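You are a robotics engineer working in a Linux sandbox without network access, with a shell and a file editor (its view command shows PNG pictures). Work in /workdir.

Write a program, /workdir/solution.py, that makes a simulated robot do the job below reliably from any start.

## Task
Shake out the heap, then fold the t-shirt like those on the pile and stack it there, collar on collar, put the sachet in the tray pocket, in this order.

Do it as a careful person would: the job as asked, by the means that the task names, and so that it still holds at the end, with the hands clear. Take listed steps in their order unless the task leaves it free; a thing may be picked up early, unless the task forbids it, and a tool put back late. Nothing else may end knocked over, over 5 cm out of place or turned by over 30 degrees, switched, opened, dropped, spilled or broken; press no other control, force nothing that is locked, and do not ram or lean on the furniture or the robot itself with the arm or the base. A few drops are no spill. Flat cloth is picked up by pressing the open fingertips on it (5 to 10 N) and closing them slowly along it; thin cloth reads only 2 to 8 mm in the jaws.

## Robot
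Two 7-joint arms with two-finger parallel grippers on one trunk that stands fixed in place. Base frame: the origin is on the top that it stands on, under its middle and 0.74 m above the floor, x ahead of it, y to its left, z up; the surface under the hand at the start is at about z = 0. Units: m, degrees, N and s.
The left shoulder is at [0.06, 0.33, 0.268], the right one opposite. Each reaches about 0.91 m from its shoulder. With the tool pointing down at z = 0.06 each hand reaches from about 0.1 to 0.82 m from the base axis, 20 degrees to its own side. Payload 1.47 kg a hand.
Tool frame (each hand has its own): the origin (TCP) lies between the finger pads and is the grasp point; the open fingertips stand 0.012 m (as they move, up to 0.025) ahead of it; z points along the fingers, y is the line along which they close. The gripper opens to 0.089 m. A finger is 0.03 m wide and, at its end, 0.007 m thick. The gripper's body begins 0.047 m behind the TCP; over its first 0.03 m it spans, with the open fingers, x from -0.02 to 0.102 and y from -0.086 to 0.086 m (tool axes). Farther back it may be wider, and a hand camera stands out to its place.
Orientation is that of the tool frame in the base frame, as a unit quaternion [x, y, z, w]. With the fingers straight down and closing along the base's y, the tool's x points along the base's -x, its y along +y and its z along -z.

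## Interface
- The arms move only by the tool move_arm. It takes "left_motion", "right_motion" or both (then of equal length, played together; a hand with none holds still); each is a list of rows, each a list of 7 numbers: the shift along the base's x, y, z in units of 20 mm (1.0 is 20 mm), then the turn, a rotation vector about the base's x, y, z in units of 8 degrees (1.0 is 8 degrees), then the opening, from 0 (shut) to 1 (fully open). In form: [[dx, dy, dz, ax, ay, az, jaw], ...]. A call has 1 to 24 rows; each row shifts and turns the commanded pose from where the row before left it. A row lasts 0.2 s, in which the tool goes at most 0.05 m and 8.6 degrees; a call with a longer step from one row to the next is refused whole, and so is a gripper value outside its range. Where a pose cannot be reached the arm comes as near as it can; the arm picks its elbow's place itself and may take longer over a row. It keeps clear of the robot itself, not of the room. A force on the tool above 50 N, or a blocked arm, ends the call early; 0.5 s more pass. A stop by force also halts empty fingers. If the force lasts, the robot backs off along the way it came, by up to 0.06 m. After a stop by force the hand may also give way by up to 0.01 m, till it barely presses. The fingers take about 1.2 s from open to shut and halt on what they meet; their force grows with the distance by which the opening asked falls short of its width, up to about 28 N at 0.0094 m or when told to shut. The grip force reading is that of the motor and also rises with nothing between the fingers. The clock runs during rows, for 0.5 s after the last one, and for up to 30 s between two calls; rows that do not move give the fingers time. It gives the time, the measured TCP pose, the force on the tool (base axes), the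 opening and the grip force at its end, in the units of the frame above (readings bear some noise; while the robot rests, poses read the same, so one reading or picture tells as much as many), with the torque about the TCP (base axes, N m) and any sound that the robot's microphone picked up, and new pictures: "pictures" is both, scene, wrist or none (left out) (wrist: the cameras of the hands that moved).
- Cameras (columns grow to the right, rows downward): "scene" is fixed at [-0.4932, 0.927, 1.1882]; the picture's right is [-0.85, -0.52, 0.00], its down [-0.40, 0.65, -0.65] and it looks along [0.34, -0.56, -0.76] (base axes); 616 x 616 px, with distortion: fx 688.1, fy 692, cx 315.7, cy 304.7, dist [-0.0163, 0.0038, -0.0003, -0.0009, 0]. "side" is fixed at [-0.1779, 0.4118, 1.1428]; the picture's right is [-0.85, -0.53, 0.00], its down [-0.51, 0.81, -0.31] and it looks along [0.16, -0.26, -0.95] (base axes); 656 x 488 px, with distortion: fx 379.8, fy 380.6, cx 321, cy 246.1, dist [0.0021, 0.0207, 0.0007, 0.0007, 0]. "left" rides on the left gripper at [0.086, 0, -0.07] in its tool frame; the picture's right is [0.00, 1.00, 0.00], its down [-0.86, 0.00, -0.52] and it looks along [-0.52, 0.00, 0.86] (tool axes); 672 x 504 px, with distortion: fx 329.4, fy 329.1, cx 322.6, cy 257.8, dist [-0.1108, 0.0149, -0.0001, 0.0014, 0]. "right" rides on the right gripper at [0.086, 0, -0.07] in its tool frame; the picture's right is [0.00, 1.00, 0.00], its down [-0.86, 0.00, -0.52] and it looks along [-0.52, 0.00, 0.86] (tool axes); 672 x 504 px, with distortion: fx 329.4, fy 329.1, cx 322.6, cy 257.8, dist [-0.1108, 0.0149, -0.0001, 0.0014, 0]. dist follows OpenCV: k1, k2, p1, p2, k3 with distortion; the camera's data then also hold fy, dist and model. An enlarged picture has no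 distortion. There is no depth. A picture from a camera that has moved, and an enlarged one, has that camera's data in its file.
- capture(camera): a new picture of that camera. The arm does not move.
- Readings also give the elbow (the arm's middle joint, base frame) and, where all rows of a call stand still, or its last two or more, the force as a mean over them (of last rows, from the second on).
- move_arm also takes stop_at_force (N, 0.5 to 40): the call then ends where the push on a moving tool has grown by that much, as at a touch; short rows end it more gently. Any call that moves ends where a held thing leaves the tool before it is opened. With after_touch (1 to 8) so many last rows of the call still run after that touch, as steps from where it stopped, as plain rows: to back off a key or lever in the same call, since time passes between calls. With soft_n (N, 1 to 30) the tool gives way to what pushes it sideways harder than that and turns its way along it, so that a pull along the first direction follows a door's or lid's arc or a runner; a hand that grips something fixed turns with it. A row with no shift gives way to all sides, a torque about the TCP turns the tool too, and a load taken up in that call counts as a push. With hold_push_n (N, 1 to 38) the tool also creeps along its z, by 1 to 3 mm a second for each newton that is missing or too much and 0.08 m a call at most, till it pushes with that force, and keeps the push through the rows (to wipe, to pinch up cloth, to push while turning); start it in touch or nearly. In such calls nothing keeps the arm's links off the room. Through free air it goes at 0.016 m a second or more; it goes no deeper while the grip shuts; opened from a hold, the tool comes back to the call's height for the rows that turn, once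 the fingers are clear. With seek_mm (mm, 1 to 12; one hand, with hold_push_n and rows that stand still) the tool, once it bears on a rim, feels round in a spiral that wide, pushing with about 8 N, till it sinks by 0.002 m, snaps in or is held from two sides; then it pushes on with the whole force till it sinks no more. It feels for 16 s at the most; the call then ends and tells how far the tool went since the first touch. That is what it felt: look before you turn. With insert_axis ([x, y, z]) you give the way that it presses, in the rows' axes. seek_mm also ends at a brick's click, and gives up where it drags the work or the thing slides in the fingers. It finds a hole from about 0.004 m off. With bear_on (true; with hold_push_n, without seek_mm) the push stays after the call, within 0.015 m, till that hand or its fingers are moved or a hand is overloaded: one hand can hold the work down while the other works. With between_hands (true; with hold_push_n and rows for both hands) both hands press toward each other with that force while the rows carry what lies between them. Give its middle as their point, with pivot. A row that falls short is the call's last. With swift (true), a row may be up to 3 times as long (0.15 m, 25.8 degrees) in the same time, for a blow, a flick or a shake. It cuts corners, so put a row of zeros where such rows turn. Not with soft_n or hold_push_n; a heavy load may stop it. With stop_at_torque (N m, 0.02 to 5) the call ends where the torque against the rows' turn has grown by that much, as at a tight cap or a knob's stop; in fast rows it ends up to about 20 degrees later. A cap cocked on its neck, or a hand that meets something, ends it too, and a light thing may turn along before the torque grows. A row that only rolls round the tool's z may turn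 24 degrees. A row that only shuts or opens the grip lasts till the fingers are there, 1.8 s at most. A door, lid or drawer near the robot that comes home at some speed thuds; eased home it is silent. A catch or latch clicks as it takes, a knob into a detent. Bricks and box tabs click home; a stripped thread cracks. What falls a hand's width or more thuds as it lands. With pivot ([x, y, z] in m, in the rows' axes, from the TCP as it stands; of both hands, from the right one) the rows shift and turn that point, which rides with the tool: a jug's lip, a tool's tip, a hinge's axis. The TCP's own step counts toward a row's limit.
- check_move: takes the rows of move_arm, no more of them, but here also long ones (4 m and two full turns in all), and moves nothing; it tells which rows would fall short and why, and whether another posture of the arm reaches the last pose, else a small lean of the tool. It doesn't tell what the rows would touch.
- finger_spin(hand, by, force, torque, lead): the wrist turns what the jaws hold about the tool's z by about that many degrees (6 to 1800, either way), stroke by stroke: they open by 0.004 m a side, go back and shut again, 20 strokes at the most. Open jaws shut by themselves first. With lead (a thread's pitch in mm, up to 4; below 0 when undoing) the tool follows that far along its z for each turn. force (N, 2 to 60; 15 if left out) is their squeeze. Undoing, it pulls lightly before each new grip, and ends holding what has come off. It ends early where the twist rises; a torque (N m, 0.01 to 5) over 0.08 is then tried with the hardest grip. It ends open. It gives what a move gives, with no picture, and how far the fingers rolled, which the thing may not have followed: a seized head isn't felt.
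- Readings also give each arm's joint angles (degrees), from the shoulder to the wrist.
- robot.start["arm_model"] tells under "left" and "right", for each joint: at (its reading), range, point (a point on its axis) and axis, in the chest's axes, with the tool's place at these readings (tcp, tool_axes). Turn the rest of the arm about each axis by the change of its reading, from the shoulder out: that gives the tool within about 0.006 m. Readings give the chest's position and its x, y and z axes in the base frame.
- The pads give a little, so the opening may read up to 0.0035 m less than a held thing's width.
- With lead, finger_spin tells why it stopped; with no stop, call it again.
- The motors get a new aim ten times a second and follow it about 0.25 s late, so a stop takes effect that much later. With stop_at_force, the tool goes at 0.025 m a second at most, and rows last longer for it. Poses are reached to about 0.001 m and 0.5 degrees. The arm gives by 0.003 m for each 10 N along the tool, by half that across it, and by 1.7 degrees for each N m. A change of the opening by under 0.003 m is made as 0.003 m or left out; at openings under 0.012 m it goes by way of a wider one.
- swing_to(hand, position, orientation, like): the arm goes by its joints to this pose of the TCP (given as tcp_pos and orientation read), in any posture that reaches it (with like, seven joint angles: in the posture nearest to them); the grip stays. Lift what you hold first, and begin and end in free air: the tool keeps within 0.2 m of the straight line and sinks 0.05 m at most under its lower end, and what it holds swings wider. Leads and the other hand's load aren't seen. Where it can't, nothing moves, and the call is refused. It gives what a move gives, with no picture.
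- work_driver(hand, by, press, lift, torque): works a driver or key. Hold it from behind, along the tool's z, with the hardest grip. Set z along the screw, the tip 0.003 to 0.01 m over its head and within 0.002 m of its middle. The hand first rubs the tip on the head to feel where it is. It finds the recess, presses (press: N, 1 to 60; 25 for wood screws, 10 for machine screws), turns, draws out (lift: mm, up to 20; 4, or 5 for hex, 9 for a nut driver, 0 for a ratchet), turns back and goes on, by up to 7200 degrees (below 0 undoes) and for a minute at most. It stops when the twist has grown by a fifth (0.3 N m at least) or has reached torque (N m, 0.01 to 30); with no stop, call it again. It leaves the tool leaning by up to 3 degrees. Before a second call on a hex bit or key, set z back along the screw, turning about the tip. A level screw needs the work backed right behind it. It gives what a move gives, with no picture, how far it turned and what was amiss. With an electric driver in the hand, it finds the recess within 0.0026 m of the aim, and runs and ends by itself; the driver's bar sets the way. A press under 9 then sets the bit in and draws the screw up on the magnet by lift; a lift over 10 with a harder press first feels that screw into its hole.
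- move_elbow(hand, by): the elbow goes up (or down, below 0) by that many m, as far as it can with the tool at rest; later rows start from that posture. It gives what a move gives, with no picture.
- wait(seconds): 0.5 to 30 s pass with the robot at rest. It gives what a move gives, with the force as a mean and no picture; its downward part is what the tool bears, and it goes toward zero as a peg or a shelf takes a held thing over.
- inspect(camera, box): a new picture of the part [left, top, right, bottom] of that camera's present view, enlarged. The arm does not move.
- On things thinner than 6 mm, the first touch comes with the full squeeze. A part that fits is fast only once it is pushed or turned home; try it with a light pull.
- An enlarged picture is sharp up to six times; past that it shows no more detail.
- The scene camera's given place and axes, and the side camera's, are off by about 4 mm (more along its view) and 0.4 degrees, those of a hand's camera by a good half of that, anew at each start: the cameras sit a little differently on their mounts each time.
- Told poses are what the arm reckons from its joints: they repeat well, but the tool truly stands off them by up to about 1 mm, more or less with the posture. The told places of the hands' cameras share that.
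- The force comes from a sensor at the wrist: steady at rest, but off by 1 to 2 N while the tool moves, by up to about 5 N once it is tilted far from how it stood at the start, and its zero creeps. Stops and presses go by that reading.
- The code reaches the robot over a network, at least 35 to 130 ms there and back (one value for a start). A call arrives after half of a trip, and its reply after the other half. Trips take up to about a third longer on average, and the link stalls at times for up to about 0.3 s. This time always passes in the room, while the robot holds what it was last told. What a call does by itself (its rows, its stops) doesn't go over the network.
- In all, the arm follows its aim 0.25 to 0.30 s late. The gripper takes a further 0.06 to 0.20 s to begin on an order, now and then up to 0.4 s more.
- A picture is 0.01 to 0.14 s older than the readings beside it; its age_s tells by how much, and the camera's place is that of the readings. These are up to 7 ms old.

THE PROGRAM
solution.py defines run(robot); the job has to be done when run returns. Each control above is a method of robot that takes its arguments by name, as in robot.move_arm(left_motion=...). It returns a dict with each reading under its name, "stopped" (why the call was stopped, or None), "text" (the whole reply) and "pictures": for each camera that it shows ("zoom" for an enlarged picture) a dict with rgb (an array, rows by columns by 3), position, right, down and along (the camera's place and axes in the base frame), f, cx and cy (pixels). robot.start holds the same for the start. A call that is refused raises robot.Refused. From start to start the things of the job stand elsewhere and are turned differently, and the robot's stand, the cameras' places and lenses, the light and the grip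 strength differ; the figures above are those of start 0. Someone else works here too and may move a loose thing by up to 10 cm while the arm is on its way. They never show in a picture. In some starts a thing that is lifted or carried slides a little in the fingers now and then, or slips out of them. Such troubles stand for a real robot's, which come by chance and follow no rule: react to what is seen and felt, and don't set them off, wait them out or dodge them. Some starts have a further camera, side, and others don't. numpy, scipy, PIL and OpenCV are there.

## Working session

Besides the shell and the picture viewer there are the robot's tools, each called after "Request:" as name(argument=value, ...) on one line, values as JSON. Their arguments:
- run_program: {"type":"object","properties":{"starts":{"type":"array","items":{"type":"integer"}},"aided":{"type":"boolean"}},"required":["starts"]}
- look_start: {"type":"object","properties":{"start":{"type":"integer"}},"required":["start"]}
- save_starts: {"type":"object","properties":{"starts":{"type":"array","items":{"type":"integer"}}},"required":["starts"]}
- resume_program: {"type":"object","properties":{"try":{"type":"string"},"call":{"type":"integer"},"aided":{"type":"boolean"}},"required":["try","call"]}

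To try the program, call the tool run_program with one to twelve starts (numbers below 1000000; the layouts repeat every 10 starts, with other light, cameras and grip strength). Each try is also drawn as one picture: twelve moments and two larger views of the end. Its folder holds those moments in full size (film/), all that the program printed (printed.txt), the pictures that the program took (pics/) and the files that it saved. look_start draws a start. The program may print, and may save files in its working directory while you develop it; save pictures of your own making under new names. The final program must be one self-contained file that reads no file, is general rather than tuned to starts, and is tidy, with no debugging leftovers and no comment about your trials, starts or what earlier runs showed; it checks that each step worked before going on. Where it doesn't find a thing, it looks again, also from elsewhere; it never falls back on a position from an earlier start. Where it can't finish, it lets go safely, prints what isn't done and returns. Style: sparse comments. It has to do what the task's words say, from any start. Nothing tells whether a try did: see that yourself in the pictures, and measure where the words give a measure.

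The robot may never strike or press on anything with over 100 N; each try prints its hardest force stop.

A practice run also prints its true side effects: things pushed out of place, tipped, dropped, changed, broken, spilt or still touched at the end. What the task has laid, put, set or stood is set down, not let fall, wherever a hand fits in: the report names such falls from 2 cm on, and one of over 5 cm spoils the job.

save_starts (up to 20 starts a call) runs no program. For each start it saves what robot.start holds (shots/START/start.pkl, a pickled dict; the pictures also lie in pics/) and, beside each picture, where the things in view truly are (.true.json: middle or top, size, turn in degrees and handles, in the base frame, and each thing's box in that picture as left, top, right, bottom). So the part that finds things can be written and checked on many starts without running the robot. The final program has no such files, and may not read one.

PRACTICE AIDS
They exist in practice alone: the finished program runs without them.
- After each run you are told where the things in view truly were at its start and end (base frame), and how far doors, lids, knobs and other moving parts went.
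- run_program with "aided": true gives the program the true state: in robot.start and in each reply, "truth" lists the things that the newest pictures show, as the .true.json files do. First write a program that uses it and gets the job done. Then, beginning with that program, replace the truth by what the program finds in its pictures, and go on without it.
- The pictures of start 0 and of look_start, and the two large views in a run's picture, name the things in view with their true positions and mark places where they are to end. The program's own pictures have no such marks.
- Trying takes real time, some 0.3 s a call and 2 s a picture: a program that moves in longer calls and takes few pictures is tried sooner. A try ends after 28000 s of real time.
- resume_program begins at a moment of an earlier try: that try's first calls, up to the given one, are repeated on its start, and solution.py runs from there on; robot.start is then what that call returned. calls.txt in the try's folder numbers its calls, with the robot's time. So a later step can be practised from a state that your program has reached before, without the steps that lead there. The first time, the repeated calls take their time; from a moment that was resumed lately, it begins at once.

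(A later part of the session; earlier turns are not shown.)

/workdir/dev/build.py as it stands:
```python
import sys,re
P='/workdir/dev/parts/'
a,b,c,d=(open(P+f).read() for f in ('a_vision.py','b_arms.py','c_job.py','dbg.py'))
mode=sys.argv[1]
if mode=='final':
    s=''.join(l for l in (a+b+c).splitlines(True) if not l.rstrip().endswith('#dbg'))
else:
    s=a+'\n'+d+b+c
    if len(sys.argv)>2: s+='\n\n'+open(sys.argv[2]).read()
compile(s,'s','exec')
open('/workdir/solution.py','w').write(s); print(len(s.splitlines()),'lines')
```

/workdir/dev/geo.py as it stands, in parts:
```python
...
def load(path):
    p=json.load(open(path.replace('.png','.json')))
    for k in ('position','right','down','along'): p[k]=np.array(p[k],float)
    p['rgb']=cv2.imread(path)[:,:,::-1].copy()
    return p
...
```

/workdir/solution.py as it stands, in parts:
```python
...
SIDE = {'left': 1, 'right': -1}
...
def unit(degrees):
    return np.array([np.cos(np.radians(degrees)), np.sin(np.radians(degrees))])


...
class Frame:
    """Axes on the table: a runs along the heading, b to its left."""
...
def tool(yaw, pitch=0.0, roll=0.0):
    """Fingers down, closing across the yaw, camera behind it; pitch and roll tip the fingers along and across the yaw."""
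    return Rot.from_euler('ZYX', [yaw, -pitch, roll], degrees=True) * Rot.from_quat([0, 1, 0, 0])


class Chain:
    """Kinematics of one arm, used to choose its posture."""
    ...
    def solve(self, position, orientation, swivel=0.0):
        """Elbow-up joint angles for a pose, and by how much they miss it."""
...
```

View /workdir/view/a.jpg

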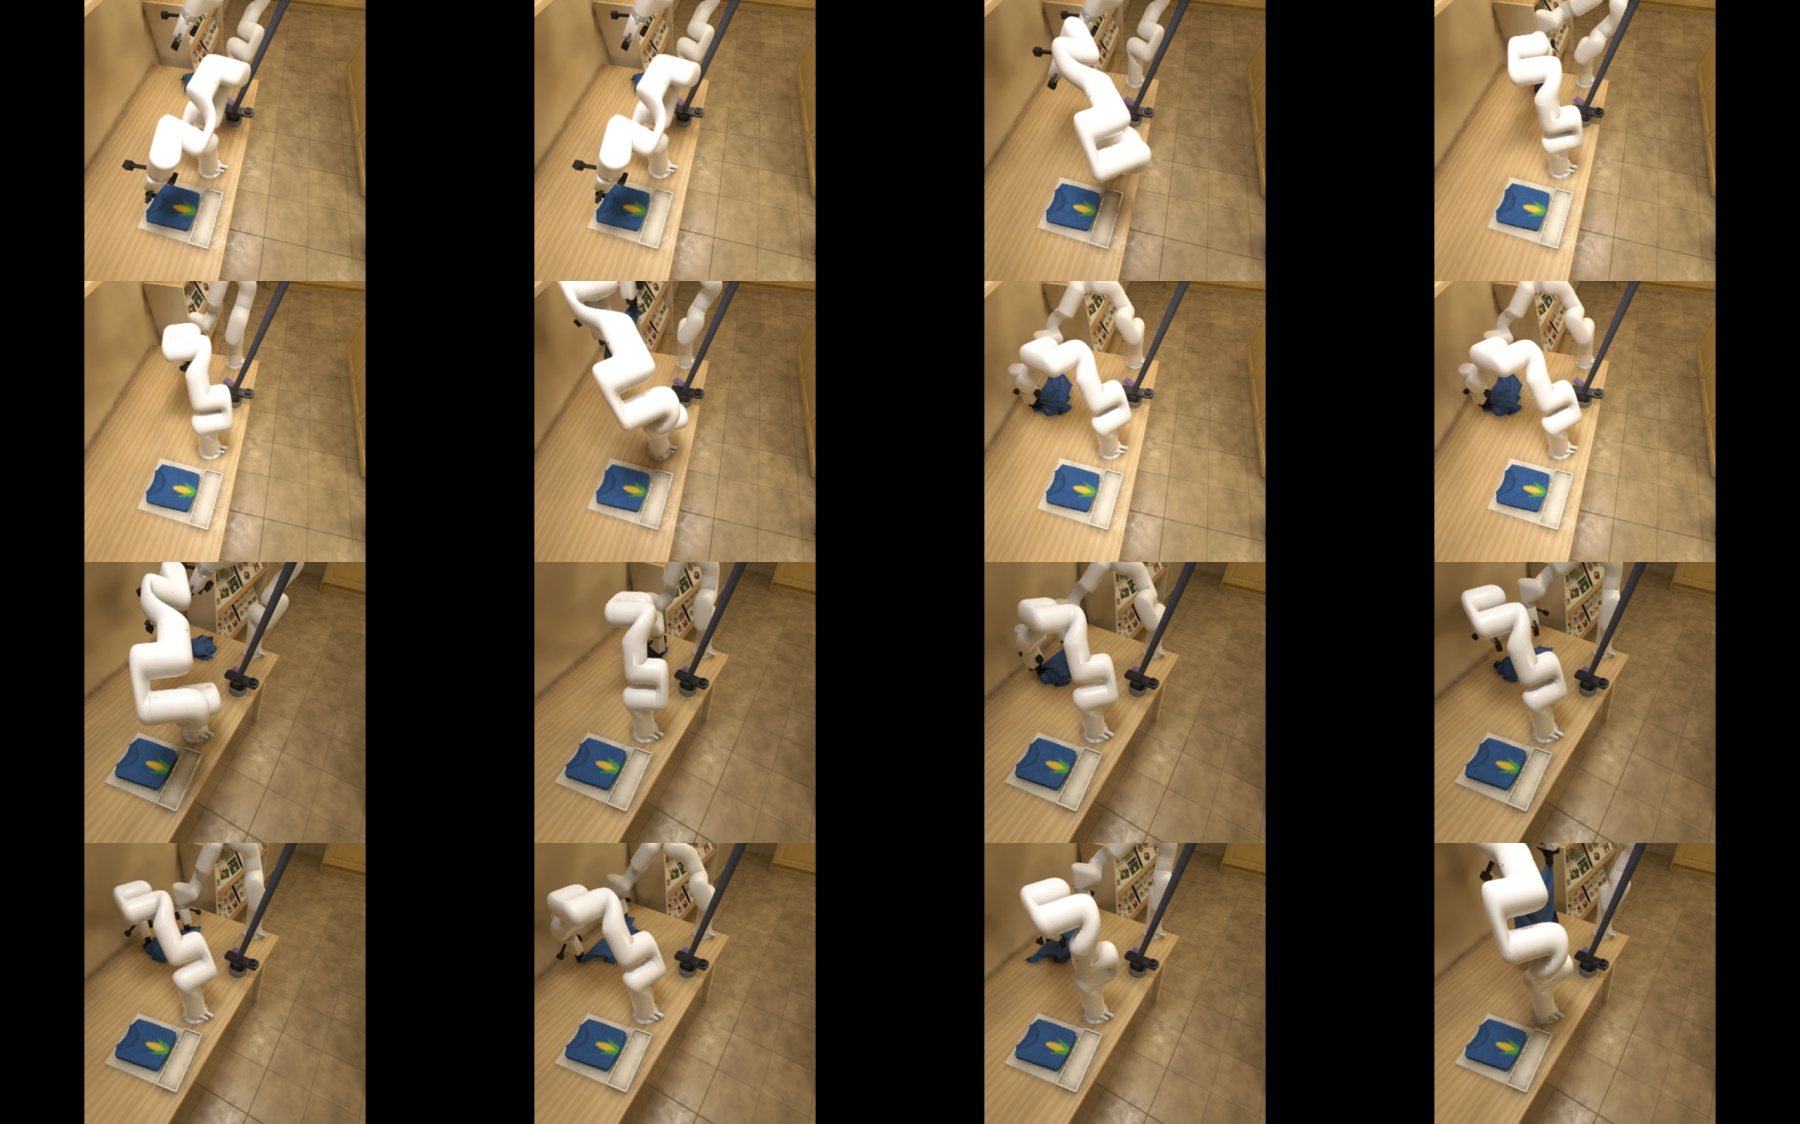

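```bash
cd /workdir && python dev/build.py dev >/dev/null && python - <<'E'
import json,pickle,sys
sys.path.insert(0,'/workdir')
from solution import *
st=pickle.load(open('/workdir/shots/4/start.pkl','rb'))
ch={h:Chain(st,h) for h in SIDE}
for k in range(10):
    t=json.load(open(f'/workdir/dev/truth{k}.json'))
    S,K,F=t.get('S'),t.get('K'),t.get('F')
    print(k,'S',S and (S['centre'][:2],S['yaw']+90),'K',K and (K['top'][:2],K['yaw']-90),'F',F and (F['centre'][:2],F['yaw']+90))
    if S:
        ok=[]
        for p in (0,-12,12,-24):
            for q in (0,90,180,270):
                o=tool(S['yaw']+90+q,p); z=o.apply([0,0,1]); g=np.array([*S['centre'][:2],0.011])-z*0.012
                if all(ch['right'].solve(g-z*d,o)[1]<0.002 for d in (0,0.1)): ok.append((q,p))
        print('   right',ok)
    if K:
        f=Frame(K['top'][:2],K['yaw']-90)
        print('   pocket',[(b,round(max(ch['left'].solve(np.array([*f(0,b),z]),tool(f.turn))[1] for z in (0.028,0.15)),4), round(np.linalg.norm(f(0,b)-[0.06,0.33]),3)) for b in (0,0.03,0.06)])
print(ch['left'].range, ch['left'].points[0])
E
```

```text
0 S ([0.075, -0.155], -20.0) K ([0.001, 0.541], 2.0) F ([0.168, 0.544], 2.0)
   right [(90, -12), (270, 12), (180, -24)]
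   pocket [(0, np.float64(0.0027), np.float64(0.219)), (0.03, np.float64(0.0), np.float64(0.248)), (0.06, np.float64(0.0), np.float64(0.278))]
1 S ([0.081, -0.141], -25.0) K ([-0.014, 0.533], 5.0) F ([0.152, 0.546], 6.0)
   right [(90, -12), (270, 12), (90, -24), (180, -24)]
   pocket [(0, np.float64(0.0096), np.float64(0.216)), (0.03, np.float64(0.0), np.float64(0.245)), (0.06, np.float64(0.0), np.float64(0.274))]
2 S ([0.063, -0.142], -33.0) K ([0.008, 0.574], -2.0) F ([0.174, 0.565], -2.0)
   right [(90, -12), (180, -12), (0, 12), (270, 12), (90, -24), (180, -24)]
   pocket [(0, np.float64(0.0), np.float64(0.249)), (0.03, np.float64(0.0), np.float64(0.279)), (0.06, np.float64(0.0), np.float64(0.308))]
3 S ([0.097, -0.112], -13.0) K ([-0.013, 0.545], 10.0) F ([0.152, 0.57], 10.0)
   right [(0, 0), (180, 0), (270, 0), (0, -12), (180, -12), (0, 12), (180, 12), (270, 12), (0, -24), (180, -24)]
   pocket [(0, np.float64(0.0), np.float64(0.227)), (0.03, np.float64(0.0), np.float64(0.257)), (0.06, np.float64(0.0), np.float64(0.287))]
4 S ([0.11, -0.163], 26.0) K ([-0.014, 0.571], 3.0) F ([0.152, 0.577], 4.0)
   right [(90, -12), (270, 12), (0, -24), (90, -24)]
   pocket [(0, np.float64(0.0), np.float64(0.252)), (0.03, np.float64(0.0), np.float64(0.281)), (0.06, np.float64(0.0), np.float64(0.311))]
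5 S ([0.072, -0.156], 15.0) K ([0.022, 0.523], 16.0) F ([0.183, 0.566], 16.0)
   right [(90, -12), (270, 12), (0, -24), (90, -24)]
   pocket [(0, np.float64(0.0566), np.float64(0.197)), (0.03, np.float64(0.0), np.float64(0.227)), (0.06, np.float64(0.0), np.float64(0.257))]
6 S ([0.092, -0.159], 4.0) K ([0.019, 0.575], -2.0) F ([0.185, 0.568], -1.0)
   right [(90, -12), (270, 12), (0, -24)]
   pocket [(0, np.float64(0.0), np.float64(0.248)), (0.03, np.float64(0.0), np.float64(0.278)), (0.06, np.float64(0.0), np.float64(0.307))]
7 S ([0.076, -0.141], -5.0) K ([-0.006, 0.576], -2.0) F ([0.161, 0.569], -1.0)
   right [(270, 12), (0, -24), (180, -24)]
   pocket [(0, np.float64(0.0), np.float64(0.255)), (0.03, np.float64(0.0), np.float64(0.284)), (0.06, np.float64(0.0), np.float64(0.313))]
8 S ([0.163, -0.142], -20.0) K ([0.025, 0.549], -2.0) F ([0.191, 0.541], -2.0)
   right [(0, -12), (180, 12), (270, 12), (0, -24), (180, -24)]
   pocket [(0, np.float64(0.0), np.float64(0.222)), (0.03, np.float64(0.0), np.float64(0.251)), (0.06, np.float64(0.0), np.float64(0.281))]
9 S ([0.069, -0.125], -13.0) K ([-0.01, 0.545], 9.0) F ([0.154, 0.569], 10.0)
   right [(180, -12), (0, 12), (270, 12), (0, -24), (180, -24)]
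   pocket [(0, np.float64(0.0), np.float64(0.226)), (0.03, np.float64(0.0), np.float64(0.256)), (0.06, np.float64(0.0), np.float64(0.286))]
[[-175.  175.]
 [-116.  118.]
 [-175.  175.]
 [  -3.  181.]
 [-175.  175.]
 [ -95.  178.]
 [-175.  175.]] [0.06  0.33  0.268]
```

```bash
cd /workdir && python - <<'E'
import json,sys
sys.path.insert(0,'/workdir')
from solution import *
trail=0.165
for k in (0,2,5,6):
    F=json.load(open(f'/workdir/dev/truth{k}.json'))['F']; pile=Frame(F['centre'][:2],F['yaw']+90)
    start=np.array([0.395+trail,0.03])
    for g in (0.37,0.34,0.31):
        for p0,p1 in ((0.9,0.9),(0.7,0.7),(0.9,0.6),(0.6,0.9),(1.1,0.7),(0.55,0.55)):
            goal=pile(g); d=np.linalg.norm(goal-start)
            ax=CubicHermiteSpline([0,1],[start,goal],[-p0*d*unit(0),-p1*d*unit(pile.turn)])
            t=np.linspace(0,1,200); v=ax(t,1); acc=ax(t,2); u=v/np.linalg.norm(v,axis=1)[:,None]
            kap=(v[:,0]*acc[:,1]-v[:,1]*acc[:,0])/np.linalg.norm(v,axis=1)**3
            tcp=ax(t)+trail*u; way=np.degrees(np.arctan2(u[:,1],u[:,0]))
            front=tcp[:,0]+np.maximum(0.106*np.sin(np.radians(way))+0.025*abs(np.cos(np.radians(way))),0.07)
            print(k,g,p0,p1,'tcp x %.3f front %.3f minway %.0f R1 %.3f R2 %.3f maxy %.3f'%(tcp[:,0].max(),front.max(),(way%360).min(),-1/kap.min(),1/kap.max(),tcp[:,1].max()))
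E
```

```text
0 0.37 0.9 0.9 tcp x 0.609 front 0.717 minway 76 R1 0.037 R2 0.035 maxy 0.684
0 0.37 0.7 0.7 tcp x 0.593 front 0.701 minway 79 R1 0.028 R2 0.027 maxy 0.688
0 0.37 0.9 0.6 tcp x 0.585 front 0.694 minway 78 R1 0.042 R2 0.020 maxy 0.695
0 0.37 0.6 0.9 tcp x 0.611 front 0.719 minway 78 R1 0.020 R2 0.040 maxy 0.679
0 0.37 1.1 0.7 tcp x 0.594 front 0.703 minway 75 R1 0.051 R2 0.023 maxy 0.694
0 0.37 0.55 0.55 tcp x 0.581 front 0.689 minway 82 R1 0.020 R2 0.020 maxy 0.692
0 0.34 0.9 0.9 tcp x 0.579 front 0.687 minway 79 R1 0.040 R2 0.038 maxy 0.680
0 0.34 0.7 0.7 tcp x 0.563 front 0.671 minway 82 R1 0.030 R2 0.029 maxy 0.684
0 0.34 0.9 0.6 tcp x 0.554 front 0.662 minway 81 R1 0.045 R2 0.021 maxy 0.691
0 0.34 0.6 0.9 tcp x 0.582 front 0.691 minway 81 R1 0.022 R2 0.043 maxy 0.675
0 0.34 1.1 0.7 tcp x 0.562 front 0.671 minway 78 R1 0.056 R2 0.024 maxy 0.690
0 0.34 0.55 0.55 tcp x 0.552 front 0.659 minway 85 R1 0.022 R2 0.021 maxy 0.688
0 0.31 0.9 0.9 tcp x 0.550 front 0.658 minway 82 R1 0.043 R2 0.041 maxy 0.675
0 0.31 0.7 0.7 tcp x 0.535 front 0.642 minway 85 R1 0.033 R2 0.031 maxy 0.679
0 0.31 0.9 0.6 tcp x 0.523 front 0.631 minway 84 R1 0.049 R2 0.023 maxy 0.687
0 0.31 0.6 0.9 tcp x 0.556 front 0.663 minway 84 R1 0.024 R2 0.047 maxy 0.670
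0 0.31 1.1 0.7 tcp x 0.531 front 0.639 minway 81 R1 0.061 R2 0.027 maxy 0.686
0 0.31 0.55 0.55 tcp x 0.524 front 0.631 minway 88 R1 0.023 R2 0.022 maxy 0.683
2 0.37 0.9 0.9 tcp x 0.614 front 0.723 minway 75 R1 0.036 R2 0.038 maxy 0.677
2 0.37 0.7 0.7 tcp x 0.599 front 0.707 minway 79 R1 0.028 R2 0.029 maxy 0.682
2 0.37 0.9 0.6 tcp x 0.592 front 0.700 minway 77 R1 0.041 R2 0.021 maxy 0.689
2 0.37 0.6 0.9 tcp x 0.616 front 0.725 minway 77 R1 0.020 R2 0.043 maxy 0.673
2 0.37 1.1 0.7 tcp x 0.600 front 0.709 minway 74 R1 0.050 R2 0.024 maxy 0.688
2 0.37 0.55 0.55 tcp x 0.587 front 0.695 minway 81 R1 0.020 R2 0.021 maxy 0.687
2 0.34 0.9 0.9 tcp x 0.584 front 0.693 minway 78 R1 0.039 R2 0.041 maxy 0.675
2 0.34 0.7 0.7 tcp x 0.569 front 0.677 minway 82 R1 0.030 R2 0.031 maxy 0.680
2 0.34 0.9 0.6 tcp x 0.560 front 0.668 minway 80 R1 0.045 R2 0.022 maxy 0.688
2 0.34 0.6 0.9 tcp x 0.588 front 0.696 minway 80 R1 0.022 R2 0.047 maxy 0.670
2 0.34 1.1 0.7 tcp x 0.568 front 0.677 minway 78 R1 0.055 R2 0.026 maxy 0.686
2 0.34 0.55 0.55 tcp x 0.557 front 0.665 minway 85 R1 0.021 R2 0.022 maxy 0.685
2 0.31 0.9 0.9 tcp x 0.555 front 0.664 minway 81 R1 0.043 R2 0.045 maxy 0.673
2 0.31 0.7 0.7 tcp x 0.540 front 0.648 minway 85 R1 0.032 R2 0.033 maxy 0.678
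2 0.31 0.9 0.6 tcp x 0.529 front 0.637 minway 84 R1 0.048 R2 0.024 maxy 0.686
2 0.31 0.6 0.9 tcp x 0.561 front 0.669 minway 84 R1 0.023 R2 0.050 maxy 0.668
2 0.31 1.1 0.7 tcp x 0.537 front 0.645 minway 81 R1 0.060 R2 0.029 maxy 0.685
2 0.31 0.55 0.55 tcp x 0.529 front 0.636 minway 88 R1 0.023 R2 0.023 maxy 0.682
5 0.37 0.9 0.9 tcp x 0.615 front 0.723 minway 76 R1 0.045 R2 0.028 maxy 0.803
5 0.37 0.7 0.7 tcp x 0.598 front 0.706 minway 79 R1 0.033 R2 0.022 maxy 0.804
5 0.37 0.9 0.6 tcp x 0.589 front 0.698 minway 78 R1 0.050 R2 0.016 maxy 0.810
5 0.37 0.6 0.9 tcp x 0.618 front 0.726 minway 78 R1 0.024 R2 0.033 maxy 0.797
5 0.37 1.1 0.7 tcp x 0.598 front 0.707 minway 75 R1 0.063 R2 0.018 maxy 0.810
5 0.37 0.55 0.55 tcp x 0.585 front 0.693 minway 82 R1 0.024 R2 0.017 maxy 0.806
5 0.34 0.9 0.9 tcp x 0.586 front 0.694 minway 78 R1 0.047 R2 0.030 maxy 0.792
5 0.34 0.7 0.7 tcp x 0.569 front 0.677 minway 82 R1 0.035 R2 0.024 maxy 0.793
5 0.34 0.9 0.6 tcp x 0.559 front 0.667 minway 80 R1 0.053 R2 0.017 maxy 0.799
5 0.34 0.6 0.9 tcp x 0.590 front 0.698 minway 81 R1 0.025 R2 0.035 maxy 0.786
5 0.34 1.1 0.7 tcp x 0.568 front 0.676 minway 78 R1 0.066 R2 0.019 maxy 0.800
5 0.34 0.55 0.55 tcp x 0.557 front 0.665 minway 84 R1 0.025 R2 0.018 maxy 0.795
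5 0.31 0.9 0.9 tcp x 0.557 front 0.666 minway 81 R1 0.049 R2 0.032 maxy 0.781
5 0.31 0.7 0.7 tcp x 0.541 front 0.649 minway 84 R1 0.037 R2 0.026 maxy 0.782
5 0.31 0.9 0.6 tcp x 0.530 front 0.638 minway 83 R1 0.056 R2 0.019 maxy 0.789
5 0.31 0.6 0.9 tcp x 0.564 front 0.672 minway 83 R1 0.026 R2 0.037 maxy 0.775
5 0.31 1.1 0.7 tcp x 0.538 front 0.646 minway 80 R1 0.070 R2 0.021 maxy 0.789
5 0.31 0.55 0.55 tcp x 0.530 front 0.637 minway 87 R1 0.026 R2 0.019 maxy 0.784
6 0.37 0.9 0.9 tcp x 0.626 front 0.735 minway 74 R1 0.035 R2 0.036 maxy 0.688
6 0.37 0.7 0.7 tcp x 0.611 front 0.719 minway 77 R1 0.027 R2 0.028 maxy 0.693
6 0.37 0.9 0.6 tcp x 0.604 front 0.713 minway 76 R1 0.040 R2 0.020 maxy 0.700
6 0.37 0.6 0.9 tcp x 0.628 front 0.737 minway 76 R1 0.020 R2 0.041 maxy 0.683
6 0.37 1.1 0.7 tcp x 0.612 front 0.721 minway 73 R1 0.049 R2 0.023 maxy 0.698
6 0.37 0.55 0.55 tcp x 0.599 front 0.707 minway 80 R1 0.020 R2 0.020 maxy 0.697
6 0.34 0.9 0.9 tcp x 0.596 front 0.705 minway 77 R1 0.038 R2 0.039 maxy 0.686
6 0.34 0.7 0.7 tcp x 0.580 front 0.689 minway 80 R1 0.029 R2 0.030 maxy 0.690
6 0.34 0.9 0.6 tcp x 0.572 front 0.681 minway 79 R1 0.044 R2 0.022 maxy 0.698
6 0.34 0.6 0.9 tcp x 0.599 front 0.708 minway 79 R1 0.021 R2 0.045 maxy 0.681
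6 0.34 1.1 0.7 tcp x 0.580 front 0.689 minway 76 R1 0.054 R2 0.025 maxy 0.696
6 0.34 0.55 0.55 tcp x 0.569 front 0.676 minway 83 R1 0.021 R2 0.021 maxy 0.695
6 0.31 0.9 0.9 tcp x 0.567 front 0.675 minway 80 R1 0.042 R2 0.043 maxy 0.683
6 0.31 0.7 0.7 tcp x 0.551 front 0.659 minway 84 R1 0.032 R2 0.032 maxy 0.688
6 0.31 0.9 0.6 tcp x 0.541 front 0.649 minway 82 R1 0.048 R2 0.023 maxy 0.695
6 0.31 0.6 0.9 tcp x 0.572 front 0.680 minway 82 R1 0.023 R2 0.049 maxy 0.678
6 0.31 1.1 0.7 tcp x 0.549 front 0.658 minway 79 R1 0.059 R2 0.027 maxy 0.694
6 0.31 0.55 0.55 tcp x 0.540 front 0.647 minway 86 R1 0.023 R2 0.023 maxy 0.692
```

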